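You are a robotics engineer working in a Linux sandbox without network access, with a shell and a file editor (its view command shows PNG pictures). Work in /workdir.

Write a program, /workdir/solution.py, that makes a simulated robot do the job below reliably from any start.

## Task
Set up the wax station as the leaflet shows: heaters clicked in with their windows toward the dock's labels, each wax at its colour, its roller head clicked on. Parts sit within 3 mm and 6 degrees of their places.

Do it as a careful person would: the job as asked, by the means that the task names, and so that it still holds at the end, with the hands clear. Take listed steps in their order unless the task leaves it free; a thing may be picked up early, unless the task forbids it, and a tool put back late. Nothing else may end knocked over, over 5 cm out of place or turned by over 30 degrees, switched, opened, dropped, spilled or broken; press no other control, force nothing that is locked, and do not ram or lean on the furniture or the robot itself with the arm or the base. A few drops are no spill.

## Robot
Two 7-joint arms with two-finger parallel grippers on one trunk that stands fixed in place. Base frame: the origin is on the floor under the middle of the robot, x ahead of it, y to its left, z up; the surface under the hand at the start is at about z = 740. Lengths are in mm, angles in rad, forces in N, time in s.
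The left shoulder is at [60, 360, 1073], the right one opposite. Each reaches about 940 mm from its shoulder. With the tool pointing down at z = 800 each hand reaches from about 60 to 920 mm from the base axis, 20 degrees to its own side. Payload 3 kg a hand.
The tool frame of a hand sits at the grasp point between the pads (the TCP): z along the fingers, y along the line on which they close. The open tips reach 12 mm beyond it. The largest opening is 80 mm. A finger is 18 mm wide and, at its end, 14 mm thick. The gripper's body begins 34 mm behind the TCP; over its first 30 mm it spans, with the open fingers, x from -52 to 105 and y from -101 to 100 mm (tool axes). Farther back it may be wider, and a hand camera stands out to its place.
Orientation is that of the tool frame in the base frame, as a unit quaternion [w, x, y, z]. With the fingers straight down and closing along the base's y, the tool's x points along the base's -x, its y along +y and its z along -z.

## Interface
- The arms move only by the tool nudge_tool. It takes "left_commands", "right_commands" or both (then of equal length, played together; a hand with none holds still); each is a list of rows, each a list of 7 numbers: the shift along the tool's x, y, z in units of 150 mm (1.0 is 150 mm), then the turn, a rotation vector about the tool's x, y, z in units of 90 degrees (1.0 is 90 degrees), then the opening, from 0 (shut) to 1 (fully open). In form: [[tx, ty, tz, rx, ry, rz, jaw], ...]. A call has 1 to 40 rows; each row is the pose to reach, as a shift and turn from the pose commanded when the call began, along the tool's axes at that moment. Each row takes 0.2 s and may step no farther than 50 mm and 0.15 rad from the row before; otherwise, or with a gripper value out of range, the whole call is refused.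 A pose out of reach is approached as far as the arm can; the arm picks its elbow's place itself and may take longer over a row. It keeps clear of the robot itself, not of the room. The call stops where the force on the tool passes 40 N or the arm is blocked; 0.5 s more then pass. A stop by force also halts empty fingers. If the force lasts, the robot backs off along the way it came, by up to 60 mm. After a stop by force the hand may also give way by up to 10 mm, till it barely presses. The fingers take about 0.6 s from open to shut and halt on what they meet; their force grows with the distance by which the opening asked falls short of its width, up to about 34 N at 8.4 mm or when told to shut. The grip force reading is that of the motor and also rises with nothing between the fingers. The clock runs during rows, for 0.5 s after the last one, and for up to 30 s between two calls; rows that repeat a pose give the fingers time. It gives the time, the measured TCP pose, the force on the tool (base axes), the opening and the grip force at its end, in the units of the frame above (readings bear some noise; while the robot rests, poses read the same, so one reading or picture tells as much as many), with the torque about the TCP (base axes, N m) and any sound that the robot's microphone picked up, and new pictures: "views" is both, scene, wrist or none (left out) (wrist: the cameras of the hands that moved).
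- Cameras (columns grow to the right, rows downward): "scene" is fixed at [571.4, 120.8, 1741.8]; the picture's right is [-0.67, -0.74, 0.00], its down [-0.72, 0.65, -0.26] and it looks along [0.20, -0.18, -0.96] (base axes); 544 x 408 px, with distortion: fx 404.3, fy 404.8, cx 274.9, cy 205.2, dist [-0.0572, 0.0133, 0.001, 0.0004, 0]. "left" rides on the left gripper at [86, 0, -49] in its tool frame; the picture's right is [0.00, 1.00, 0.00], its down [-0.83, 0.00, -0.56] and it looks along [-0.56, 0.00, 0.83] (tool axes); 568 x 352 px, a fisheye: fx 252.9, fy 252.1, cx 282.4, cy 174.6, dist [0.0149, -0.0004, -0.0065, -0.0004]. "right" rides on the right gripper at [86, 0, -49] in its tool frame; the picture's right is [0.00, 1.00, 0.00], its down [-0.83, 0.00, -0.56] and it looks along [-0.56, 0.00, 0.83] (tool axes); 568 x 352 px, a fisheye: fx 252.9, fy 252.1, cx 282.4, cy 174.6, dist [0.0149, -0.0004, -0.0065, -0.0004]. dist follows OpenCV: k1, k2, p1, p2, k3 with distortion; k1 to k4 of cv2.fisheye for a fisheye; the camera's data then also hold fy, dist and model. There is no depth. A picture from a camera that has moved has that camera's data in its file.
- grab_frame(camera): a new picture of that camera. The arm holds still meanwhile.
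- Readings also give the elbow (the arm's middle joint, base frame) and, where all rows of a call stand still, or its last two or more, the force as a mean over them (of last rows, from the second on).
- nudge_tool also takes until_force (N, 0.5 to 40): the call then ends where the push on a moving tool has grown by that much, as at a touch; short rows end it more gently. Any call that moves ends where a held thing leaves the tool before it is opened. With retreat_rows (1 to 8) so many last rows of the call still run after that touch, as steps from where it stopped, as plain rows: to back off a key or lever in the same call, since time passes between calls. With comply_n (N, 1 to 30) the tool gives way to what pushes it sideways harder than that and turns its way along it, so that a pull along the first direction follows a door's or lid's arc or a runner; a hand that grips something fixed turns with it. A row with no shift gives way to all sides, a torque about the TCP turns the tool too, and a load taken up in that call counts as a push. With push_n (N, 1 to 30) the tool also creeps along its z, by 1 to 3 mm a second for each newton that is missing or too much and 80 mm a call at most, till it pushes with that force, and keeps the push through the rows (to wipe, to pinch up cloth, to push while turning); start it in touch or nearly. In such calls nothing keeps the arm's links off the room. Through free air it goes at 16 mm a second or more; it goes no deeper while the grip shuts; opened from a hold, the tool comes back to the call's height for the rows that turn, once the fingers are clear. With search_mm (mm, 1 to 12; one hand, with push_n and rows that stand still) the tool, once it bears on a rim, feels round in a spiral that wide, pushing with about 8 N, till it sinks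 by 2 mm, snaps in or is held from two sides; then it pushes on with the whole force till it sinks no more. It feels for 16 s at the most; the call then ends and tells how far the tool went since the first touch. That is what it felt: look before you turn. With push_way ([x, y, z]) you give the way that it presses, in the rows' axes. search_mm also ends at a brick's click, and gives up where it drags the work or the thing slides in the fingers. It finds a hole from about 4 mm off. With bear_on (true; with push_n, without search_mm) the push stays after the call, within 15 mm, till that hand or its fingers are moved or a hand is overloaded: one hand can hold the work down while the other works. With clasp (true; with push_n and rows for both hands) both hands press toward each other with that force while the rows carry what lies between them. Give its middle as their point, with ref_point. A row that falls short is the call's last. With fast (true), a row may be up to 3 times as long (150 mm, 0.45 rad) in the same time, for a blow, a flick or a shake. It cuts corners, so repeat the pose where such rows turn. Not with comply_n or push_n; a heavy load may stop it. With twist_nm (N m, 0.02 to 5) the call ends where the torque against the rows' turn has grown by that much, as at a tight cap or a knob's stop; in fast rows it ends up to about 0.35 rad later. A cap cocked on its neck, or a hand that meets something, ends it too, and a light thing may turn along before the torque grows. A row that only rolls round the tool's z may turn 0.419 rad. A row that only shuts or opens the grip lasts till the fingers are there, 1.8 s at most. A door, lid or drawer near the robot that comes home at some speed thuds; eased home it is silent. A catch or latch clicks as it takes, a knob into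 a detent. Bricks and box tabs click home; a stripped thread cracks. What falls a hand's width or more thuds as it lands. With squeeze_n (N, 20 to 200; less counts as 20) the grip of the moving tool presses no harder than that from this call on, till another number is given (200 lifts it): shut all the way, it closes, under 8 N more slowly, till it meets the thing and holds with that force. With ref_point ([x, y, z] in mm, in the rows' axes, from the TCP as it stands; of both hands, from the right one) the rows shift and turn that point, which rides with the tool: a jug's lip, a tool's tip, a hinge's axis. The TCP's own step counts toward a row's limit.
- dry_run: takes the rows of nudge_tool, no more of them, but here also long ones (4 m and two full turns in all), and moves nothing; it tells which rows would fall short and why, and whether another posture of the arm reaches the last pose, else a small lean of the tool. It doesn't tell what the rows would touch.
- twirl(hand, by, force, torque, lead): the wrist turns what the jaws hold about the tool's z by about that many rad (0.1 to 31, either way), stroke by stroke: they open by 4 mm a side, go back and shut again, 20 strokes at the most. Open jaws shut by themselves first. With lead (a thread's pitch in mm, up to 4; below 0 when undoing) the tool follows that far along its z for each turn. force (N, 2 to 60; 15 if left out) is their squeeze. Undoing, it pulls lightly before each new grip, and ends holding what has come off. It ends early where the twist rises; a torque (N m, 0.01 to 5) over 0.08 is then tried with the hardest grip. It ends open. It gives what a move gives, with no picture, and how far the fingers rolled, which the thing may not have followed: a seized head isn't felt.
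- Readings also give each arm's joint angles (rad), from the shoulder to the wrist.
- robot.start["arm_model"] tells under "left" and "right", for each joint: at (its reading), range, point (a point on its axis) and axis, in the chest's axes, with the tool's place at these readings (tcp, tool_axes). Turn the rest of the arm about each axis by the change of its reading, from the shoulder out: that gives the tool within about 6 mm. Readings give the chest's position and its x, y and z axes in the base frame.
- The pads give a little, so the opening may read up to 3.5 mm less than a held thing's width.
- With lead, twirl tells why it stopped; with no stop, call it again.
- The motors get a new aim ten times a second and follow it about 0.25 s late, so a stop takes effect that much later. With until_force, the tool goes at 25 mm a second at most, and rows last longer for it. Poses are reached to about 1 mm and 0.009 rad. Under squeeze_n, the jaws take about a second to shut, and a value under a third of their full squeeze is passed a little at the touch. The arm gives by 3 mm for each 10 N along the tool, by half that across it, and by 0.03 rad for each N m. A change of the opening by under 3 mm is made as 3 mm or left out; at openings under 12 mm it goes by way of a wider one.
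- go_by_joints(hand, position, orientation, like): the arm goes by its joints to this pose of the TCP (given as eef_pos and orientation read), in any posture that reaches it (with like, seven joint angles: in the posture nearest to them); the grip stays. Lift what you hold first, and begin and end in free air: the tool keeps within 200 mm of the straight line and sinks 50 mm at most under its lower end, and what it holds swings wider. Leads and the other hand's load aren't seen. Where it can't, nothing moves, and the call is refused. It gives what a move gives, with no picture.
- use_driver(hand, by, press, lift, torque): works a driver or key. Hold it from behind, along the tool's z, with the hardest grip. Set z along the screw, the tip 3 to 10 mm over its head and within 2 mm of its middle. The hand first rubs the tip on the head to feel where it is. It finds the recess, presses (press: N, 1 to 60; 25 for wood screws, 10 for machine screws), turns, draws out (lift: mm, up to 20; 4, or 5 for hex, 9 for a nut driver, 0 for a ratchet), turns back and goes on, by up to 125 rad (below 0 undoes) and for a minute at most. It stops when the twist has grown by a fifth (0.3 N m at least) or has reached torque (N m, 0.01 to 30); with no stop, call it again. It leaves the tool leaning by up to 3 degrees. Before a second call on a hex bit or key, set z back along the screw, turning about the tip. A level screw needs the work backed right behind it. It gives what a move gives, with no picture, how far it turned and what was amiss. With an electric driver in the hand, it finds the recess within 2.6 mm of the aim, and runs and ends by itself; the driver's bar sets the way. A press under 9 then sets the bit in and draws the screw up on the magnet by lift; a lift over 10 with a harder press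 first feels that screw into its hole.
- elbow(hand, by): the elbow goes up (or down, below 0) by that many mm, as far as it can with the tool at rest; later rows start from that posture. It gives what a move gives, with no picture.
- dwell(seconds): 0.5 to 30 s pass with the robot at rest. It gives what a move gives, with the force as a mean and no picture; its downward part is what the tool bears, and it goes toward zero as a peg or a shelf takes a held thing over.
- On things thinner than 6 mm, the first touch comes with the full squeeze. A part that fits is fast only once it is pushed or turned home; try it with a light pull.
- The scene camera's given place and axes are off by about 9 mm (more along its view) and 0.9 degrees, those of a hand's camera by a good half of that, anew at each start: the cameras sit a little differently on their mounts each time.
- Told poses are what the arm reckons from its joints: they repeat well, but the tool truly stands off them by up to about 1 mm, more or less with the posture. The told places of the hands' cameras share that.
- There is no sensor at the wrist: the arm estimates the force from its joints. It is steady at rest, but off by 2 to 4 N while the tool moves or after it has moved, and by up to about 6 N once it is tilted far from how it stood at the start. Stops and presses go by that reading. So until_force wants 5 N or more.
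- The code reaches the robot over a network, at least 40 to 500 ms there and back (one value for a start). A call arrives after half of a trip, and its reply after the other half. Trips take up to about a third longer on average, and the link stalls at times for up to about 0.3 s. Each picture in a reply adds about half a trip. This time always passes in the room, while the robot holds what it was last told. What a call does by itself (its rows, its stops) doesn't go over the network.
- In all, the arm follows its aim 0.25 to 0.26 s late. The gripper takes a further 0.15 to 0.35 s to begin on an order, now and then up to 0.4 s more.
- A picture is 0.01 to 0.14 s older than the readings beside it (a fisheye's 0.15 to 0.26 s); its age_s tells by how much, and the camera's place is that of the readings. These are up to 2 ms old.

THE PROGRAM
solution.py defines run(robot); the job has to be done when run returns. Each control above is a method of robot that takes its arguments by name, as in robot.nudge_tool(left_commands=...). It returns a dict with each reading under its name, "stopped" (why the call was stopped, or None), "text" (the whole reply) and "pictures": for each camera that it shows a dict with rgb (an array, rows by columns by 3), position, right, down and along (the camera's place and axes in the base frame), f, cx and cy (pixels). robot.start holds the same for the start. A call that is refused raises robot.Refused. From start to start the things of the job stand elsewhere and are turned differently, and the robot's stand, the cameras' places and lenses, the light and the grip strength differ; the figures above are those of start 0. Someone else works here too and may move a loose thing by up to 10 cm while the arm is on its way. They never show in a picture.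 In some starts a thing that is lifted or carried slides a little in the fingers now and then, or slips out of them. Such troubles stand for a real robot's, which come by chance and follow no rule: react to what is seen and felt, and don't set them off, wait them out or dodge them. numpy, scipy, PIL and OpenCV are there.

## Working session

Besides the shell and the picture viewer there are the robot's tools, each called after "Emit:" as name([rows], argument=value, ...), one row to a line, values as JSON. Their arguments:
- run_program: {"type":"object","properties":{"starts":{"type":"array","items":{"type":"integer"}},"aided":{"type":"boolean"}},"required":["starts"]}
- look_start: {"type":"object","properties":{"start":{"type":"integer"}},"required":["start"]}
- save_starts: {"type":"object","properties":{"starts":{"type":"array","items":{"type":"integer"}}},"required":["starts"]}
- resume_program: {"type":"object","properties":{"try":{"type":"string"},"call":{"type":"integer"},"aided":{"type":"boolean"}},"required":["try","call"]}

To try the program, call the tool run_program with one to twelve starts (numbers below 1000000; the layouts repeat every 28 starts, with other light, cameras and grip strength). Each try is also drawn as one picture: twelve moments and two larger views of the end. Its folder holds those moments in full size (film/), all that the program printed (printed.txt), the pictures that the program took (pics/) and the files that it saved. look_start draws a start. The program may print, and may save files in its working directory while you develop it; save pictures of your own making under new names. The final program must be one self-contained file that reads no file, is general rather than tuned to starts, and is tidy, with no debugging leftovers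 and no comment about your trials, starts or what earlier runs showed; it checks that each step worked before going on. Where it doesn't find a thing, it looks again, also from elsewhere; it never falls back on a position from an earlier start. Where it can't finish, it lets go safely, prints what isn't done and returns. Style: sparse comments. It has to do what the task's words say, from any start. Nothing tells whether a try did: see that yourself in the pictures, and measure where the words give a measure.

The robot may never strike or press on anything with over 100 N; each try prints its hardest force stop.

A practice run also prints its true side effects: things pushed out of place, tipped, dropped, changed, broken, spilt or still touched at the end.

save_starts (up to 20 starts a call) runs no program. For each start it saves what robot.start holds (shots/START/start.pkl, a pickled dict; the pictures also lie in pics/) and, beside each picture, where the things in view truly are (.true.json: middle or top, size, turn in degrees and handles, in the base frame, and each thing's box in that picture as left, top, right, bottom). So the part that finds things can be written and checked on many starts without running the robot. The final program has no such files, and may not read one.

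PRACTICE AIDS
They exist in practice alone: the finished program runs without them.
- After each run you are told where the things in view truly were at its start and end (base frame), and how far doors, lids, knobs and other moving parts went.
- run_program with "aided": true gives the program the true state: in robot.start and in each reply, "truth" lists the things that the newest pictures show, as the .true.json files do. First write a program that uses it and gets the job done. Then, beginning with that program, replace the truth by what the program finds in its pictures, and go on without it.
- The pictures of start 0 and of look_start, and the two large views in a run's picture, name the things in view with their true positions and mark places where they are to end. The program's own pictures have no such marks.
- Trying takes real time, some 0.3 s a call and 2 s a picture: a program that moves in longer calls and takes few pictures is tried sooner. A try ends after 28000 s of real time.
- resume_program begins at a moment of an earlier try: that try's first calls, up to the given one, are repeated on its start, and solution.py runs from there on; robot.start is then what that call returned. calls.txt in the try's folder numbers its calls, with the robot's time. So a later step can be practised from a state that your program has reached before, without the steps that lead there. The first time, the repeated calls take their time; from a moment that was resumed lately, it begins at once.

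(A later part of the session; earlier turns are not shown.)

```bash
cd /workdir; wc -l dev/src/*; cat dev/build.sh; cat dev/src/10_geom.py dev/src/40_arm.py
```

```text
  223 dev/src/10_geom.py
  299 dev/src/20_vision.py
  213 dev/src/30_find.py
  149 dev/src/40_arm.py
  193 dev/src/50_plan.py
  376 dev/src/60_job.py
 1453 total
#!/bin/bash
# build.sh [final | extra python lines / files / runs/X/state_N.pk ...]
cd /workdir
if [ "$1" = final ]; then cat dev/src/*.py | grep -v '#DBG' > solution.py; else cat dev/src/*.py dev/debug.py > solution.py
for a in "$@"; do case "$a" in *.pk) n=${a##*_}; echo "RESUME=(${n%.pk},'$(base64 -w0 $a)')";; *.py) cat "$a";; *) echo "$a";; esac >> solution.py; done; fi
python3 -m py_compile solution.py && wc -l solution.py
"""Sets up the wax station: heaters, waxes, roller heads, covers and oil, in the leaflet's order.

Poses are 4 x 4 matrices in the base frame, in mm. A part's own frame has its origin in the
middle of its foot, x along its width, z up, and its front toward -y.
"""
import collections
import itertools

import cv2
import numpy as np
from scipy.optimize import least_squares
from scipy.spatial import ConvexHull
from scipy.spatial.transform import Rotation

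X, Y, Z = np.eye(3)


# ---------------------------------------------------------------- poses

def pose(rotation=None, at=(0, 0, 0)):
    T = np.eye(4)
    if rotation is not None:
        T[:3, :3] = rotation
    T[:3, 3] = at
    return T


def turn(axis, degrees):
    return Rotation.from_rotvec(np.radians(degrees) * np.asarray(axis, float)).as_matrix()


def inverse(T):
    return pose(T[:3, :3].T, -T[:3, :3].T @ T[:3, 3])


def apply(T, points):
    return np.asarray(points, float) @ T[:3, :3].T + T[:3, 3]


def shifted(T, by):
    return pose(T[:3, :3], T[:3, 3] + by)


def twist(six):
    return pose(Rotation.from_rotvec(six[3:]).as_matrix(), six[:3])


def untwist(T):
    return np.r_[T[:3, 3], Rotation.from_matrix(T[:3, :3]).as_rotvec()]


def degrees_between(A, B):
    return np.degrees(np.arccos(np.clip((np.trace(A[:3, :3].T @ B[:3, :3]) - 1) / 2, -1, 1)))


def heading(vector):
    return np.degrees(np.arctan2(vector[1], vector[0]))


def wrapped(degrees, period=360.0):
    return (degrees + period / 2) % period - period / 2


def unit(v):
    return v / (np.linalg.norm(v, axis=-1, keepdims=True) + 1e-12)


def box_corners(low, high):
    return np.array(list(itertools.product(*zip(low, high))), float)


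def grid(low, high, pitch):
    """Points on the level z = 0."""
    return np.array(list(itertools.product(np.arange(low[0], high[0], pitch),
                                           np.arange(low[1], high[1], pitch), [0.0])))


# ---------------------------------------------------------------- shapes

COLOURS = ["green", "pink", "red", "yellow", "blue", "purple", "white", "clear", "shade"]


def ring(width, depth, radius, at=(0, 0, 0), axes=(X, Y), steps=4):
    """A rounded rectangle, counter-clockwise about axes[0] x axes[1]."""
    points = []
    for k, (sx, sy) in enumerate(((1, 1), (-1, 1), (-1, -1), (1, -1))):
        for a in np.radians(90 * k + np.linspace(0, 90, steps + 1)):
            u = sx * (width / 2 - radius) + radius * np.cos(a)
            v = sy * (depth / 2 - radius) + radius * np.sin(a)
            points.append(np.asarray(at) + u * axes[0] + v * axes[1])
    return np.array(points)


def loft(*sections, steps=4):
    """Corners of a solid with the sections (height, width, depth, corner radius)."""
    return np.vstack([ring(w, d, r, (0, 0, z), steps=steps) for z, w, d, r in sections])


class Solid:
    """A convex piece of a shape."""

    def __init__(self, corners, colour, weight=1.0):
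        hull = ConvexHull(corners)
        self.corners = corners[hull.vertices]
        self.planes = np.unique(hull.equations.round(4), axis=0)
        self.colour, self.weight = colour, weight

    def outside(self, points):
        return (points @ self.planes[:, :3].T + self.planes[:, 3]).max(-1)

    def span(self, eye, points):
        """Where the rays from the eye (0) to the points (1) enter and leave the solid."""
        start = self.planes[:, :3] @ eye + self.planes[:, 3]
        rate = (points - eye) @ self.planes[:, :3].T
        rate[np.abs(rate) < 1e-9] = 1e-9
        t = -start / rate
        return np.where(rate < 0, t, -np.inf).max(1), np.where(rate > 0, t, np.inf).min(1)


class Mark:
    """An outline on a face of a shape, with the given colour inside it."""

    def __init__(self, points, normal, colour, weight=1.0):
        self.points, self.normal, self.colour, self.weight = points, normal, colour, weight


class Shape:
    def __init__(self, kind, colour, solids, marks=()):
        self.kind, self.colour, self.solids, self.marks = kind, colour, solids, marks
        corners = np.vstack([solid.corners for solid in solids])
        self.low, self.high = corners.min(0), corners.max(0)
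        self.size, self.middle = self.high - self.low, (self.high + self.low) / 2
        self.corners = corners[ConvexHull(corners).vertices]
        self.paint = self.painted_points()

    def outside(self, points):
        return np.min([solid.outside(points) for solid in self.solids], axis=0)

    def painted_points(self, count=700):
        """Points all over the surface, with their normals and colours."""
        random = np.random.default_rng(0)
        hulls = [ConvexHull(solid.corners) for solid in self.solids]
        faces = np.vstack([hull.points[hull.simplices] for hull in hulls])
        normals = np.vstack([hull.equations[:, :3] for hull in hulls])
        plain = [solid.colour for solid, hull in zip(self.solids, hulls) for _ in hull.simplices]
        areas = np.linalg.norm(np.cross(faces[:, 1] - faces[:, 0], faces[:, 2] - faces[:, 0]), axis=1)
        chosen = random.choice(len(faces), count, p=areas / areas.sum())
        points = np.einsum("nk,nki->ni", random.dirichlet((1, 1, 1), count), faces[chosen])
        normals = normals[chosen]
        colours = np.array([COLOURS.index(self.colour_at(p, normal, plain[k]))
                            for p, normal, k in zip(points, normals, chosen)])
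        keep = (self.outside(points + normals) > 0.5) & (colours != COLOURS.index("shade"))
        if self.kind == "cover":
            keep &= normals[:, 2] > -0.9
        return points[keep], normals[keep], colours[keep]

    def colour_at(self, point, normal, plain):
        for mark in self.marks:
            low, high = mark.points.min(0) - 1, mark.points.max(0) + 1
            if normal @ mark.normal > 0.9 and np.all((low <= point) & (point <= high)):
                return mark.colour
        return plain


SLOT_X = {"yellow": -105.0, "pink": -30.0, "green": 45.0, "blue": 115.0}
SLOT_Y, SLOT_FLOOR, DOCK_TOP = 4.4, 18.0, 36.0
WAXES = {"yellow": "honey", "pink": "rose", "green": "aloe"}


def dock_shape():
    marks = []
    for colour, x in SLOT_X.items():
        marks.append(Mark(ring(57.8, 21, 6, (x, -32, DOCK_TOP)), Z, colour))
        size = (35.2, 35.2, 17.6) if colour == "blue" else (61.4, 37.6, 7)
        marks.append(Mark(ring(*size, (x, SLOT_Y, DOCK_TOP), steps=6), Z, "shade"))
    body = loft((0, 299.3, 99.2, 15.5), (34.5, 299.3, 99.2, 15.5), (36, 297, 97, 14))
    return Shape("dock", "purple", [Solid(body, "purple", 0.3)], marks)


def heater_shape():
    body = loft((0, 59.6, 35.8, 5.3), (100, 59.6, 35.8, 5.3))
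    mouth = Mark(ring(50.2, 25.3, 3, (0, 0, 100)), Z, "shade")
    window = Mark(ring(11.4, 50.3, 5.7, (0, -18, 63), (X, Z)), -Y, "shade", 0.5)
    return Shape("heater", "white", [Solid(body, "white")], [mouth, window])


def wax_shape(colour):
    body = loft((0, 49.2, 24.2, 2.6), (107.6, 49.2, 24.2, 2.6))
    neck = loft((107.6, 36.6, 13, 2), (116, 36.6, 13, 2))
    labels = [Mark(ring(40.2, 31, 0.5, (0, 12.1 * side, 19.5), (-side * X, Z), 1), side * Y, "white")
              for side in (-1, 1)]
    return Shape("wax", colour, [Solid(body, colour), Solid(neck, colour)], labels)


def head_shape(colour, roller):
    body = loft((0, 46.4, 22.1, 3.5), (12.3, 46.4, 22.1, 3.5), (19.2, min(roller + 6, 45), 12.5, 1))
    wheel = np.vstack([ring(11, 11, 5.5, (x, 0, 22.3), (Y, Z)) for x in (-roller / 2, roller / 2)])
    return Shape("head", colour, [Solid(body, colour), Solid(wheel, "white")])


def cover_shape():
    body = loft((0, 55.8, 30.6, 4.7), (46, 55.8, 30.6, 4.7), (48, 52, 26.6, 2.7))
    return Shape("cover", "clear", [Solid(body, "clear")])


def bottle_shape():
    bands = ((((0, 32), (2, 34.4), (24, 34.4)), "blue"), (((24, 34.4), (70, 34.4)), "white"),
             (((70, 34.4), (84, 34.4), (94, 19)), "blue"), (((94, 20.6), (112, 20.6)), "white"))
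    return Shape("bottle", "blue", [
        Solid(loft(*[(z, d, d, d / 2) for z, d in sections], steps=6), colour)
        for sections, colour in bands])


DOCK, HEATER, COVER, BOTTLE = dock_shape(), heater_shape(), cover_shape(), bottle_shape()
TRAY = Shape("tray", "red", [Solid(loft((0, 92, 82, 8), (24, 100, 90, 10)), "red")])
BOARD = Shape("board", "shade", [Solid(loft((-8, 650, 340, 14), (0, 650, 340, 14)), "shade")])
WAX = {colour: wax_shape(colour) for colour in WAXES}
HEAD = {colour: head_shape(colour, roller)
        for colour, roller in (("yellow", 40.2), ("pink", 24.8), ("green", 14))}

# In the dock's frame: the board under it, and the stretch of the table where things may be.
BOARD_AT = pose(at=(0, -85, 0))
WORKTOP = np.array([(-470.0, -275.0), (560.0, 120.0)])


# ---------------------------------------------------------------- arms

DOWN = np.diag([-1.0, 1.0, -1.0])
OPEN = 80.0


class Setback(Exception):
    """A step didn't go as it should."""


def attitude(azimuth, tilt, spin):
    """Tool axes with the fingers tilted from straight down toward the azimuth."""
    return turn(Z, azimuth) @ turn(Y, -tilt) @ turn(Z, spin - azimuth) @ DOWN


def spin_of(T):
    return heading((T[..., 1, 1] - T[..., 0, 0], -T[..., 0, 1] - T[..., 1, 0]))


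def at_height(T, z):
    return shifted(T, Z * (z - T[2, 3]))


class Arm:
    def __init__(self, robot, name):
        self.robot, self.name, self.camera = robot, name, Camera()
        self.side = 1 if name == "left" else -1
        self.shoulder = np.array([60.0, 360.0 * self.side, 1073.0])
        self.rest = pose(attitude(0, 0, -120 * self.side), (450, 440 * self.side, 1080))
        self.load, self.held = None, None  # the part in the fingers, and its pose in the tool frame
        self.sounds = set()
        self.take(robot.start)
        self.jaw = min(self.opening, OPEN)

    def take(self, reply):
        w, x, y, z = reply[self.name + "_orientation"]
        self.tool = pose(Rotation.from_quat([x, y, z, w]).as_matrix(), reply[self.name + "_eef_pos"])
        self.opening = reply[self.name + "_opening"]
        self.force = np.array(reply[self.name + "_contact_force"])
        self.sounds |= {sound for sound in ("snap", "pop") if sound in str(reply.get("heard"))}
        self.stopped = reply.get("stopped")

    def coordinates(self, T):
        """Position, swing of the fingers from straight down, and spin within the wrist's range."""
        swing = unit(np.cross(-Z, T[:3, 2])) * np.arccos(np.clip(-T[2, 2], -1, 1))
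        middle = heading(T[:3, 3] - 207 * T[:3, 2] - self.shoulder) - 45 * self.side
        return np.r_[T[:3, 3], swing, np.radians(middle + wrapped(spin_of(T) - middle))]

    def between(self, start, end, step, angle=0.13):
        a, b = self.coordinates(start), self.coordinates(end)
        d = b - a
        count = int(max(np.linalg.norm(d[:3]) / step, np.linalg.norm(d[3:]) / angle)) + 1
        c = a + d * np.linspace(0, 1, count + 1)[1:, None]
        axes = Rotation.from_rotvec(c[:, 3:6]) * Rotation.from_rotvec(c[:, 6:] * Z)
        return [pose(R @ DOWN, at) for R, at in zip(axes.as_matrix(), c[:, :3])]

    def path(self, stops, step, angle=0.13):
        return [T for a, b in zip([self.tool, *stops], stops) for T in self.between(a, b, step, angle)]

    def rows(self, path):
        rows, last = [], np.zeros(3)
        for T in path:
            shift, swing = np.split(untwist(inverse(self.tool) @ T), 2)
            last = min(swing, swing - 2 * np.pi * unit(swing), key=lambda v: np.linalg.norm(v - last))
            rows.append([*(shift / 150).tolist(), *(last / (np.pi / 2)).tolist(), float(self.jaw / OPEN)])
        return rows

    def reaches(self, stops):
        for step in range(100, 1000, 100):
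            path = self.path(stops, step, step / 200)
            if len(path) <= 40:
                break
        try:
            reply = self.robot.dry_run(**{self.name + "_commands": self.rows(path)})
        except self.robot.Refused:
            return False
        return "every row is in reach" in reply

    def send(self, path, **options):
        rows = {self.name + "_commands": self.rows(path)}
        reply = self.robot.nudge_tool(**rows, views="none", **options)
        self.take(reply)
        log('   ',self.name[0],len(path),options,'jaw %.0f'%self.jaw,'->',self.tool[:3,3],'off',self.tool[:3,3]-path[-1][:3,3],'%.1f'%self.off(path[-1])[1],'F',self.force,'op',self.opening,'q',np.array(reply[self.name+'_joint angles']),reply['clock'],self.stopped or '',reply.get('heard') or '',level=1)  #DBG

    def move(self, *stops, step=40, **options):
        """Goes through the stops. Tells whether nothing ended the move early."""
        stops = list(stops)
        while stops:
            path = []
            while stops:
                leg = self.between(path[-1] if path else self.tool, stops[0], step)
                for T in leg:
                    if len(path) == 40 or degrees_between(self.tool, T) > 150:
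                        break
                    path.append(T)
                else:
                    stops.pop(0)
                    continue
                break
            self.send(path, **options)
            if self.stopped:
                return False
        return True

    def off(self, T):
        return np.linalg.norm(T[:3, 3] - self.tool[:3, 3]), degrees_between(T, self.tool)

    def go(self, *stops, within=3.0, step=40):
        """Moves through free air and makes sure of arriving."""
        goal = stops[-1]
        for _ in range(4):
            if not self.move(*stops, step=step):
                raise Setback(f"the {self.name} arm was stopped: {self.stopped}")
            far, turned = self.off(goal)
            if far < within and turned < max(within / 2, 0.45):
                return
            stops = [goal]
        if far > 6 or turned > 4:
            raise Setback(f"the {self.name} arm fell short by {far:.0f} mm")

    def set_jaw(self, opening, **options):
        self.jaw = min(opening, OPEN)
        self.send([self.tool] * 3, **options)

    def lower(self, T, force=8, step=5):
        """Goes down to a pose gently. Tells whether it got there without touching anything."""
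        return self.move(T, step=step, until_force=force)

    def push(self, *forces):
        """Pushes straight down with one force after the other."""
        for force in forces:
            self.send([self.tool] * 8, push_n=force, push_way=(-self.tool[2, :3]).tolist(), comply_n=3)

    def carrying(self, T):
        """The tool pose that puts the held part at a pose."""
        return T @ inverse(self.held)

    def let_go(self, by):
        self.set_jaw(self.opening + by)
        self.load = None

    def rise(self, by):
        self.go(shifted(self.tool, Z * by), step=20)

    def look(self):
        picture = self.robot.grab_frame(camera=self.name)["pictures"][self.name]
        return View(picture, self.camera, self.opening)
```

```bash
cd /workdir; cat dev/src/50_plan.py
```

```text
# ---------------------------------------------------------------- room for the hand

# The hand behind its fingers, in the tool frame: palm, body, plug, camera, bracket and flange.
HAND = [((-22, -102, -45), (22, 102, -34)), ((-32, -102, -100), (32, 102, -45)),
        ((-52, -15, -84), (-31, 15, -45)), ((72, -13, -85), (105, 13, -48)),
        ((28, -13, -95), (78, 13, -70)), ((-55, -55, -265), (55, 55, -100))]
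WRIST = np.array([((-80.0, -80.0, -62.0), (80.0, 80.0, 62.0))])
FINGER = [((-9, 0, -5), (9, 14, 12)), ((-9, 0, -13), (9, 18, -5)), ((-10, 3, -34), (10, 27, -13))]


def hand_boxes(opening):
    fingers = np.array(FINGER, float) + Y * opening / 2
    return np.concatenate([HAND, fingers, np.sort(fingers * (1, -1, 1), axis=1)])


class Obstacles:
    """Boxes, each (low corner, high corner, pose)."""

    def __init__(self, boxes):
        self.middles = np.array([apply(T, np.add(low, high) / 2) for low, high, T in boxes])
        self.halves = np.array([np.subtract(high, low) / 2 for low, high, T in boxes])
        self.axes = np.array([T[:3, :3] for _, _, T in boxes])

    def clearance(self, boxes, poses, enough=15.0):
        """For each pose, the least gap between the boxes (in its frame) and these obstacles."""
        halves, turns = (boxes[:, 1] - boxes[:, 0]) / 2, poses[:, :3, :3]
        middles = boxes.mean(1) @ turns.transpose(0, 2, 1) + poses[:, None, :3, 3]
        spread = halves @ np.abs(turns).transpose(0, 2, 1)
        least = np.full(len(poses), enough)
        for middle, half, axes in zip(self.middles, self.halves, self.axes):
            near = np.abs(middles - middle) < spread + np.abs(axes) @ half + enough
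            n, k = np.nonzero(near.all(2))
            own = turns[n].transpose(0, 2, 1)
            crossed = np.cross(own[:, :, None], axes.T).reshape(-1, 9, 3)
            crossed[np.linalg.norm(crossed, axis=2) < 1e-3] = Z
            ways = np.concatenate([own, np.broadcast_to(axes.T, own.shape), unit(crossed)], 1)
            gaps = (np.abs(ways @ (middles[n, k] - middle)[..., None])
                    - np.abs(ways @ turns[n]) @ halves[k, :, None] - np.abs(ways @ axes) @ half[:, None])
            np.minimum.at(least, n, gaps[..., 0].max(1))
        return least


def boxes_of(things):
    return [(shape.low, shape.high, T) for shape, T in things]


def wrists(arm, tools):
    """Where the wrist joint is for each tool pose, taken to lie on the shoulder's side."""
    fingers = tools[:, :3, 2]
    flange = tools[:, :3, 3] - 207 * fingers
    back = arm.shoulder - flange
    return flange + 88 * unit(back - fingers * np.sum(back * fingers, 1)[:, None])


def awkwardness(arm, tools):
    """A cost for each tool pose, infinite where it is out of the arm's reach."""
    fingers = tools[:, :3, 2]
    tilt = np.degrees(np.arccos(np.clip(-fingers[:, 2], -1, 1)))
    wrist = wrists(arm, tools) - arm.shoulder
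    roll = np.abs(wrapped(spin_of(tools) - heading(wrist.T) + 45 * arm.side))
    inward = -np.sum(fingers[:, :2] * unit(wrist[:, :2]), 1)
    length = np.linalg.norm(wrist, axis=1)
    cost = (np.maximum(length - 680, 0) / 10 + np.maximum(tilt - 45, 0) / 6
            + np.maximum(roll - 145, 0) / 5 + 3 * np.maximum(inward, 0))
    return np.where((length < 713) & (length > 300) & (tilt < 71) & (roll < 160), cost, np.inf)


# ---------------------------------------------------------------- choosing grasps

def hold(quarter, tilt, height):
    """A tool pose in a part's frame. Quarter 0 closes along its width, the camera at its back."""
    return pose(turn(Z, 90 * quarter) @ turn(X, tilt) @ np.c_[Y, X, -Z], Z * height)


def width_in(shape, grasp):
    """How wide the shape is between the pads."""
    lowest = grasp[2, 3] - 13
    return max(np.ptp(solid.corners @ grasp[:3, 1]) for solid in shape.solids
               if solid.corners[:, 2].max() > lowest)


def look_alikes(shape):
    return [pose(turn(Z, yaw)) for yaw in range(0, 360, {"heater": 360, "bottle": 15}.get(shape.kind, 180))]


GRIP_HEIGHTS = {"heater": [103.0], "wax": [104.0], "head": [17.5], "cover": [47.0],
                "bottle": [80.0, 110.0]}

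Move = collections.namedtuple("Move", "cost arm start grasp end seats")


class Planner:
    """Finds ways to bring one part to its seat, or to a free spot from which it can get there."""

    def __init__(self, scene, arms, part, ignored=None):
        self.scene, self.arms, self.shape, self.start = scene, arms, part.shape, part.pose
        others = [p for p in scene.known(part) if p is not ignored]
        self.things = Obstacles(boxes_of([(DOCK, scene.dock)] + [(p.shape, p.pose) for p in others])
                                + scene.backdrop())
        self.at_seat = Obstacles(boxes_of([(p.shape, p.pose) for p in others
                                           if not p.seated or part.shape is BOTTLE]) + scene.backdrop())
        self.floor = Obstacles(scene.floor())

    def seatings(self, seat):
        """The grasps with which an arm can seat the part."""
        ends = np.array([seat @ alike for alike in look_alikes(self.shape)])
        raised = np.array([shifted(end, Z * 110) for end in ends])
        heights = GRIP_HEIGHTS[self.shape.kind]
        for arm, tilt, height in itertools.product(self.arms, range(30, 60, 5), heights):
            grasp = hold(0, tilt, height)
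            costs = self.costs(arm, ends, grasp, self.at_seat, 6) + awkwardness(arm, raised @ grasp)
            if np.isfinite(costs.min()) and self.fits(grasp):
                cost = costs.min() + abs(tilt - 40) / 10 + 2 * heights.index(height)
                yield cost, arm, grasp, ends[costs.argmin()]

    def fits(self, grasp):
        own = Obstacles([(s.corners.min(0), s.corners.max(0), np.eye(4)) for s in self.shape.solids])
        return width_in(self.shape, grasp) < OPEN - 10 and own.clearance(
            np.array(HAND, float), grasp[None])[0] > 2

    def costs(self, arm, poses, grasp, things=None, gape=12):
        """The cost of having the hand on the part at each of its poses."""
        tools = poses @ grasp
        costs = awkwardness(arm, tools)
        boxes = hand_boxes(width_in(self.shape, grasp) + gape)
        for obstacles, least, weight in ((self.floor, 1.5, 0.0), (things or self.things, 2.5, 0.3)):
            open_ = np.flatnonzero(np.isfinite(costs))
            joints = np.tile(np.eye(4), (len(open_), 1, 1))
            joints[:, :3, 3] = wrists(arm, tools[open_])
            gaps = np.minimum(obstacles.clearance(boxes, tools[open_]), obstacles.clearance(WRIST, joints))
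            costs[open_] += np.where(gaps > least, weight * (15 - gaps), np.inf)
        return costs

    def direct(self, seat):
        starts = np.array([self.start @ alike for alike in look_alikes(self.shape)])
        moves = [Move(cost + more, arm, start, grasp, end, True)
                 for cost, arm, grasp, end in self.seatings(seat)
                 for more, start in zip(self.costs(arm, starts, grasp), starts)]
        return sorted((m for m in moves if np.isfinite(m.cost)), key=lambda m: m.cost)

    def free_spots(self, postures, yaws):
        """Poses in which the part could be put down on the board."""
        board = self.scene.site @ BOARD_AT
        poses = np.array([resting(self.shape, turn(Z, heading(board[:3, 0]) + yaw) @ posture, spot)
                          for spot in apply(board, grid(BOARD.low + 35, BOARD.high - 35, 22))
                          for posture in postures for yaw in yaws])
        gaps = self.things.clearance(np.array([(self.shape.low, self.shape.high)]), poses, 30.0)
        return poses[gaps > 12], (30 - gaps[gaps > 12]) / 10

    def picks(self):
        """All the ways to take the part as it is, the easiest first."""
        top, ways = self.shape.high[2], []
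        heights = [top - 30, top - 15] if top > 60 else [top - 10, top - 2] if top > 40 else [17.5]
        starts = np.array([self.start @ alike for alike in look_alikes(self.shape)][::2])
        ground = apply(self.start, self.shape.corners)[:, 2].min()
        for start, quarter, tilt, height in itertools.product(starts, range(4), range(-175, 180, 10), heights):
            tool = start @ hold(quarter, tilt, height)
            if tool[2, 2] < -0.4 and abs(tool[2, 1]) < 0.15:
                grasp = inverse(start) @ at_height(tool, max(tool[2, 3], ground + 17.5))
                if self.fits(grasp):
                    extra = heights.index(height) / 2 + (tool[2, 0] < 0)
                    ways += [(self.costs(arm, start[None], grasp)[0] + extra, arm, start, grasp)
                             for arm in self.arms]
        return sorted((way for way in ways if np.isfinite(way[0])), key=lambda way: way[0])

    def toward(self, ends, costs):
        """Moves to the cheapest of the given poses, for each way to take the part."""
        best = np.argsort(costs)[:min(np.isfinite(costs).sum(), 500)]
        alikes = look_alikes(self.shape)
        alikes = alikes[::len(alikes) // 4 or 1]
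        ends = np.concatenate([ends[best] @ alike for alike in alikes])
        costs, moves = np.tile(costs[best], len(alikes)), []
        for cost, arm, start, grasp in self.picks() if len(ends) else []:
            total = costs + self.costs(arm, ends, grasp)
            total += np.linalg.norm(ends[:, :3, 3] - start[:3, 3], axis=1) / 200
            if np.isfinite(total.min()):
                moves.append(Move(cost + total.min(), arm, start, grasp, ends[total.argmin()], False))
            if len(moves) == 16:
                break
        return sorted(moves, key=lambda m: m.cost)

    def by_spot(self, seat):
        ends, costs = self.free_spots(UPRIGHT, range(-60, 61, 20))
        onward = [cost + self.costs(arm, ends, grasp) for cost, arm, grasp, _ in self.seatings(seat)]
        return self.toward(ends, costs + np.min(onward, axis=0)) if onward else []

    def aside(self, point):
        """Moves that only take the part well away from a point."""
        ends, costs = self.free_spots(UPRIGHT, range(-40, 41, 40))
        far = np.linalg.norm(ends[:, :2, 3] - point[:2], axis=1) > 190
        return self.toward(ends[far], costs[far])
```

```bash
cd /workdir; cat dev/src/60_job.py
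```

```text
# ---------------------------------------------------------------- the job

# Looks for the left hand, in the dock's frame: x, y, z, tilt, spin. The right hand mirrors them.
SURVEY = [(-200, -215, 250, 0, 0), (-40, -130, 205, 0, 0), (-120, -60, 195, 10, -60),
          (-100, -50, 195, 15, -110), (-50, -20, 160, 40, -180), (-60, -190, 270, 34, -180),
          (-250, -190, 270, 34, -180), (-400, -190, 270, 34, -180)]
FINGER_DROP = 15.0  # how far a tilted hand's fingertips reach below its grasp point

# For each kind: what it sits in and how high; how far above its seat it enters, and how far it is
# lowered in the grip; how far before the seat both show well; the opening for pressing on its top.
Seating = collections.namedtuple("Seating", "base height entry lowest look_from snaps press_opening")
SEATING = {"heater": Seating(None, 18.0, 18.0, 8, 45, True, 42),
           "wax": Seating("heater", 6.0, 94.0, 8, 65, False, 13),
           "head": Seating("wax", 107.6, 8.4, -8, 40, True, 13),
           "cover": Seating("heater", 100.0, 42.0, -8, 45, False, 20),
           "bottle": Seating(None, 18.0, 18.0, -8, 65, False, 0)}


class Job:
    def __init__(self, robot):
        self.arms = [Arm(robot, "left"), Arm(robot, "right")]
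        self.scene = None
        self.stacks = {colour: {} for colour in SLOT_X}

    # -------------------------------------------------- getting about

    def park(self, arm):
        if arm.off(arm.rest)[0] > 30:
            arm.go(at_height(arm.tool, max(arm.tool[2, 3], 990)), arm.rest, within=30)

    def use(self, arm):
        for other in self.arms:
            if other is not arm:
                self.park(other)

    def route(self, arm, start, goal, part=None, held=None):
        """Up from the start and over everything nearby, to above the goal."""
        corners = np.vstack([box_corners(*box) for box in hand_boxes(OPEN)]
                            + ([apply(held, part.shape.corners)] if part else []))
        path = [start] + arm.between(start, goal, 30)
        hangs = max(-(corners @ T[2, :3]).min() for T in path)
        track = np.array([T[:2, 3] for T in path])
        tops = [apply(T, shape.corners)[:, 2].max() for shape, T in self.scene.things(part)
                if np.linalg.norm(track - T[:2, 3], axis=1).min() < 220]
        level = max(max(tops, default=self.scene.dock[2, 3] + DOCK_TOP) + 15 + hangs, goal[2, 3])
        return [at_height(start, max(level, start[2, 3])), at_height(goal, level)]

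    def travel(self, arm, goal):
        self.use(arm)
        arm.go(*self.route(arm, arm.tool, goal, arm.load, arm.held), step=25 if arm.load else 40, within=6)

    def look(self, arm):
        view = arm.look()
        view.balance(self.scene.site)
        return view

    def look_from(self, arm, x, y, z, tilt=34, spin=None):
        dock = self.scene.dock
        axes = attitude(heading(dock[:3, 1]), tilt, 180 if spin is None else spin)
        self.travel(arm, pose(axes, apply(dock, (x, y, z))))
        return self.look(arm)

    # -------------------------------------------------- finding things

    def find_dock(self):
        for x, y in ((660, 60), (660, -60), (600, 260), (600, -260), (760, 0)):
            arm = self.arms[y < 0]
            self.use(arm)
            arm.go(pose(DOWN, (x, y, 1010)), within=10)
            dock = rough_dock([arm.look()])
            if dock is not None:
                return pose(turn(Z, heading(dock[:3, 0])), dock[:3, 3])
        raise Setback("the dock wasn't found")

    def survey(self):
        if restore(self): return  #DBG
        for arm in self.arms[::-1]:
            self.park(arm)
        self.scene = Scene(self.find_dock())
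        views = [self.look_from(arm, x * arm.side, y, z, tilt, spin * arm.side)
                 for arm in self.arms for x, y, z, tilt, spin in SURVEY]
        dock, used = calibrate(views, self.scene.dock, 10)
        log('dock',dock[:3,3],heading(dock[:3,0]),len(used),[untwist(a.camera.error) for a in self.arms])  #DBG
        self.scene = Scene(dock)
        dock, used = calibrate(views, self.feel_height(self.arms[1]), 0.02)
        log('dock',dock[:3,3],heading(dock[:3,0]),len(used),[untwist(a.camera.error) for a in self.arms])  #DBG
        self.scene = Scene(dock)
        for view in views:
            view.balance(self.scene.site)
        self.find_in(views, self.scene.parts)

    def feel_height(self, arm):
        """Touches the dock's top. Gives the dock's pose with the height that was felt."""
        dock = self.scene.dock
        tool = dock @ pose(at=(80, -25, DOCK_TOP + FINGER_DROP)) @ hold(0, 40, 0)
        arm.jaw = 20
        arm.go(at_height(arm.tool, tool[2, 3] + 180), shifted(tool, Z * 180))
        arm.lower(shifted(tool, Z * 10), step=25)
        arm.lower(shifted(tool, -Z * 20))
        arm.push(5)
        error = arm.tool[2, 3] - tool[2, 3]
        arm.rise(180)
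        return shifted(dock, Z * error) if abs(error) < 8 else dock

    def find_in(self, views, parts):
        for part in parts:
            T, sureness = self.scene.search(part.shape, views, self.scene.things())
            log('search',part.name,'%.2f'%sureness,compare(part.shape,T))  #DBG
            if sureness > 0.3:
                part.pose, part.found = T, True
                if part.shape is HEATER:
                    part.window = window_evidence(T, views, self.scene.things(part))

    def look_around(self, point):
        x, y, _ = apply(inverse(self.scene.dock), point)
        x, y = np.clip(x, -380, 420), np.clip(y - 70, -260, -90)
        arm = self.arms[int(x > 0)]
        return [self.look_from(arm, x + dx, y + dy, z) for dx, dy, z in
                ((-80, 0, 250), (80, 0, 250), (0, 50, 220), (0, -50, 220))]

    def look_everywhere(self):
        return [self.look_from(self.arms[int(x > 0)], x, y, 270) for x, y in
                ((-350, -200), (-200, -110), (-60, -210), (60, -110), (220, -210), (400, -150))]

    def find_missing(self):
        def missing():
            return [p for p in self.scene.parts if not p.found and p.shape is not TRAY and p.searches < 3]

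        while missing():
            part = missing()[0]
            near = part.pose is not None and part.searches != 1
            self.find_in(self.look_around(part.pose[:3, 3]) if near else self.look_everywhere(), missing())
            part.searches = 0 if part.found else part.searches + 1

    def notice_changes(self, view, part, held=None):
        """Marks the loose things that this view doesn't show where they were. Tells if there are any."""
        changed = False
        for other in self.scene.known(part):
            if not other.seated and other.shape is not TRAY:
                rest = [(DOCK, self.scene.dock), (part.shape, part.pose if held is None else view.tool @ held)]
                rest += [(p.shape, p.pose) for p in self.scene.known(part) if p is not other]
                score, area = agreement(other.shape, other.pose[None], [view], free_masks([view], rest))
                if area[0] > 0.1 and score[0] < 0.3*area[0]: log('      doubt',other.name,'%.2f %.2f'%(score[0]/area[0],area[0]))  #DBG
                if area[0] > 0.1 and score[0] < -0.3 * area[0]:
                    other.found, changed = False, True
        return changed

    def check_window(self, heater):
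        """Looks at a heater's wide faces till it is plain which of them has the window."""
        for side, arm in itertools.product((-1, 1), self.arms):
            if abs(heater.window) > 0.6 or not is_upright(heater.pose):
                break
            toward = -side * heater.pose[:3, 1]
            tool = pose(attitude(heading(toward), 0, heading(toward)), apply(heater.pose, (0, 40 * side, 170)))
            if np.isfinite(awkwardness(arm, tool[None])[0]):
                self.travel(arm, tool)
                heater.window += window_evidence(heater.pose, [self.look(arm)], self.scene.things(heater))
        if heater.window < 0:
            heater.pose, heater.window = heater.pose @ pose(turn(Z, 180)), -heater.window

    # -------------------------------------------------- taking and putting down

    def pick(self, part, move):
        """Grips the part and lifts it gently."""
        arm, shape = move.arm, part.shape
        width = width_in(shape, move.grasp)
        part.pose, arm.jaw = move.start, min(width + 12, OPEN)
        above = apply(part.pose, shape.corners)[:, 2].max() + FINGER_DROP + 12
        self.travel(arm, at_height(part.pose @ move.grasp, above + 35))
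        for height in (above, None):
            view = self.look(arm)
            T, sureness = self.scene.refine(shape, part.pose, [view], self.scene.things(part))
            log('  before grip',part.name,'%.2f'%sureness,'moved',T[:3,3]-part.pose[:3,3],compare(shape,T))  #DBG
            part.found = sureness > 0.3
            if self.notice_changes(view, part) or not part.found:
                raise Setback("things aren't where they were")
            part.pose = T if shape is not BOTTLE or not is_upright(T) else pose(part.pose[:3, :3], T[:3, 3])
            tool = part.pose @ move.grasp
            arm.go(at_height(tool, height or above), within=1.5)
        arm.lower(tool)
        if arm.off(tool)[0] < 4:
            arm.set_jaw(0, squeeze_n=20 if shape is COVER else 200)
        if abs(arm.opening + 1 - width) > 4:
            part.found = False
            raise Setback(f"the {part.name} wasn't gripped")
        arm.load, arm.held = part, inverse(move.grasp)
        arm.go(shifted(arm.tool, Z * 50), step=8)

    def check_hold(self, view, arm):
        """Finds where the held part truly sits in the fingers."""
        shape, found = arm.load.shape, []
        for slide, swing in ((0, 0), (5, 0), (0, 10), (0, -10), (10, 0), (0, 20), (0, -20)):
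            T = shifted(view.tool @ pose(turn(Y, swing)) @ arm.held, -Z * slide)
            motion, support, _ = fit([(shape, T)], [view], view.tool, (4, 0.4, 4, 0.5, 6, 0.5),
                                     (12, 8, 5, 3, 2, 2))
            found.append((support - 0.05 * bool(slide or swing), inverse(view.tool) @ motion @ T))
            if support > 0.6:
                break
        support, seen = max(found, key=lambda f: f[0])
        log('  in hand',arm.load.name,'%.2f'%support,len(found),'change',fmt(seen@inverse(arm.held)),compare(shape,view.tool@seen))  #DBG
        if support > 0.25:
            arm.held = seen

    def put_down(self, arm, place):
        part, hover = arm.load, shifted(place, Z * 15)
        self.travel(arm, arm.carrying(hover))
        arm.go(arm.carrying(hover))
        self.check_hold(self.look(arm), arm)
        arm.go(arm.carrying(hover), within=1.5)
        arm.lower(arm.carrying(shifted(place, -Z * 8)), 6)
        arm.let_go(12)
        part.pose = place
        arm.rise(30)

    # -------------------------------------------------- seating

    def seat_of(self, kind, colour):
        base = SEATING[kind].base
        under = self.stacks[colour][base].pose if base else self.scene.dock @ pose(at=(SLOT_X[colour], 5, 0))
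        return shifted(under, Z * SEATING[kind].height)

    def check_seat(self, view, arm, colour):
        """Follows the dock, which slides easily, and what stands in it."""
        stack = list(self.stacks[colour].values())
        group = [(p.shape, p.pose) for p in stack] or [(DOCK, self.scene.dock)]
        others = [(p.shape, p.pose) for p in self.scene.known() if p.seated and p not in stack]
        seat = self.seat_of(arm.load.shape.kind, colour)
        motion, support, _ = fit(group, [view], seat, (3, 3, 0.1, 0.02, 0.02, 1), (8, 5, 3, 2, 2),
                                 others + [(arm.load.shape, view.tool @ arm.held)])
        log('  seat seen %.2f'%support,fmt(inverse(seat)@motion@seat))  #DBG
        if support < 0.3:
            raise Setback("the seat isn't where it was")
        self.scene.move_dock(motion)

    def enter(self, arm, colour, end):
        """Brings the held part into the mouth of its seat. Gives the pose in which it will be seated."""
        kind = arm.load.shape.kind
        how = SEATING[kind]
        spun = inverse(self.seat_of(kind, colour)) @ end

        def over(height, forward=0.0):
            return arm.carrying(self.seat_of(kind, colour) @ pose(at=(0, forward, height)) @ spun)

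        self.travel(arm, over(how.entry + 25, -how.look_from))
        for nudge in (0, 0, 1.3, -1.3, 2.5, -2.5):
            if nudge == 0:
                arm.go(over(how.entry + 8, -how.look_from), step=20)
                view = self.look(arm)
                self.check_hold(view, arm)
                self.check_seat(view, arm, colour)
                arm.go(over(how.entry + 8), step=20)
            arm.go(over(how.entry + 4, nudge), within=0.8)
            arm.lower(over(how.lowest, nudge))
            left = arm.tool[2, 3] - over(0)[2, 3]
            log('  lowered: left %.1f'%left,truth_of(arm,arm.load.shape,arm.tool@arm.held))  #DBG
            if left < how.entry - 3.2:
                return self.seat_of(kind, colour) @ spun
            arm.go(at_height(arm.tool, over(how.entry + 8)[2, 3]))
        raise Setback(f"the {arm.load.name} didn't go in")

    def press(self, arm, part):
        """Presses on the part's top with the fingertips. Gives how far it stands above its seat."""
        home = pose(arm.tool[:3, :3], apply(part.pose, Z * (part.shape.high[2] + FINGER_DROP)))
        arm.go(at_height(home, max(arm.tool[2, 3], home[2, 3] + 20)))
        arm.set_jaw(SEATING[part.shape.kind].press_opening)
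        arm.lower(shifted(home, -Z * 8))
        arm.push(18, 29, 3)
        left = arm.tool[2, 3] - home[2, 3]
        log('  pressed: left %.1f'%left,arm.sounds,truth_of(arm,part.shape,part.pose))  #DBG
        arm.rise(30)
        return left

    def seat(self, arm, colour, end):
        part, kind = arm.load, arm.load.shape.kind
        how = SEATING[kind]
        arm.sounds.clear()
        seat = self.enter(arm, colour, end)

        def left():
            return (arm.tool @ arm.held)[2, 3] - seat[2, 3]

        if kind == "heater":  # the fingers have no room to open between two heaters
            arm.go(shifted(arm.tool, Z * (13.5 - left())))
        elif kind == "wax":
            arm.move(shifted(arm.tool, Z * (how.lowest - left())), step=6, comply_n=3, until_force=33)
            arm.push(3)
        elif kind == "head" or left() > 2:
            arm.push(29 if how.snaps else 18, 3)
        height = left()
        log('  released: left %.1f'%height,arm.sounds,truth_of(arm,part.shape,arm.tool@arm.held))  #DBG
        arm.let_go(5)
        part.pose, part.seated = seat, True
        self.stacks[colour][kind] = part
        arm.rise(50 if kind == "wax" else 35)
        for _ in range(2):
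            if ("snap" in arm.sounds if how.snaps else height < 2):
                break
            height = self.press(arm, part)

    # -------------------------------------------------- the steps

    def reachable(self, part, move):
        arm, held = move.arm, inverse(move.grasp)
        self.use(arm)
        start, end = move.start @ move.grasp, move.end @ move.grasp
        entry = shifted(end, Z * (SEATING[part.shape.kind].entry + 8 if move.seats else 15))
        return arm.reaches([*self.route(arm, arm.tool, start), start,
                            *self.route(arm, start, entry, part, held), end])

    def options(self, parts, seat):
        """Moves that bring one of the parts closer to the seat, the best first."""
        planners = [(part, Planner(self.scene, self.arms, part)) for part in parts]
        for tier in (Planner.direct, Planner.by_spot):
            moves = [(move, part) for part, planner in planners for move in tier(planner, seat)[:6]]
            yield from sorted(moves, key=lambda option: option[0].cost)
        for part in parts:
            loose = [p for p in self.scene.known(part) if not p.seated and p.shape is not TRAY]
            for other in sorted(loose, key=lambda p: np.linalg.norm(p.pose[:3, 3] - part.pose[:3, 3]))[:4]:
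                planner = Planner(self.scene, self.arms, part, other)
                if planner.direct(seat) or planner.by_spot(seat):
                    for move in Planner(self.scene, self.arms, other).aside(part.pose[:3, 3])[:4]:
                        yield move, other

    def advance(self, shape, colour):
        checkpoint(self)  #DBG
        self.find_missing()
        parts = [p for p in self.scene.known() if p.shape is shape and not p.seated]
        for part in parts if shape is HEATER else []:
            self.check_window(part)
        for move, part in self.options(parts, self.seat_of(shape.kind, colour)):
            log('plan',part.name,describe(move))  #DBG
            if self.reachable(part, move):
                break
        else:
            return False
        try:
            self.pick(part, move)
            if move.seats:
                self.seat(move.arm, colour, move.end)
            else:
                self.put_down(move.arm, move.end)
        except Setback as setback:
            log('SETBACK',setback)  #DBG
            self.recover(move.arm, part)
        return True

    def recover(self, arm, part):
        if arm.jaw == 0:
            part.found = False
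            part.pose = pose(at=arm.tool[:3, 3])
        arm.let_go(12)
        arm.rise(40)

    def install(self, shape, colour):
        for _ in range(8):
            if shape.kind in self.stacks[colour] or not self.advance(shape, colour):
                break

    def run(self):
        self.survey()
        steps = [(HEATER, colour) for colour in ("green", "yellow", "pink")]
        steps += [(shapes[colour], colour) for shapes in (WAX, HEAD) for colour in WAXES]
        steps += [(COVER, colour) for colour in WAXES] + [(BOTTLE, "blue")]
        for shape, colour in steps:
            log('=====',shape.kind,colour)  #DBG
            if shape.kind == STOP_AT: checkpoint(self); return  #DBG
            self.install(shape, colour)
        for arm in self.arms:
            self.park(arm)


def run(robot):
    robot = spy(robot)  #DBG
    Job(robot).run()
```

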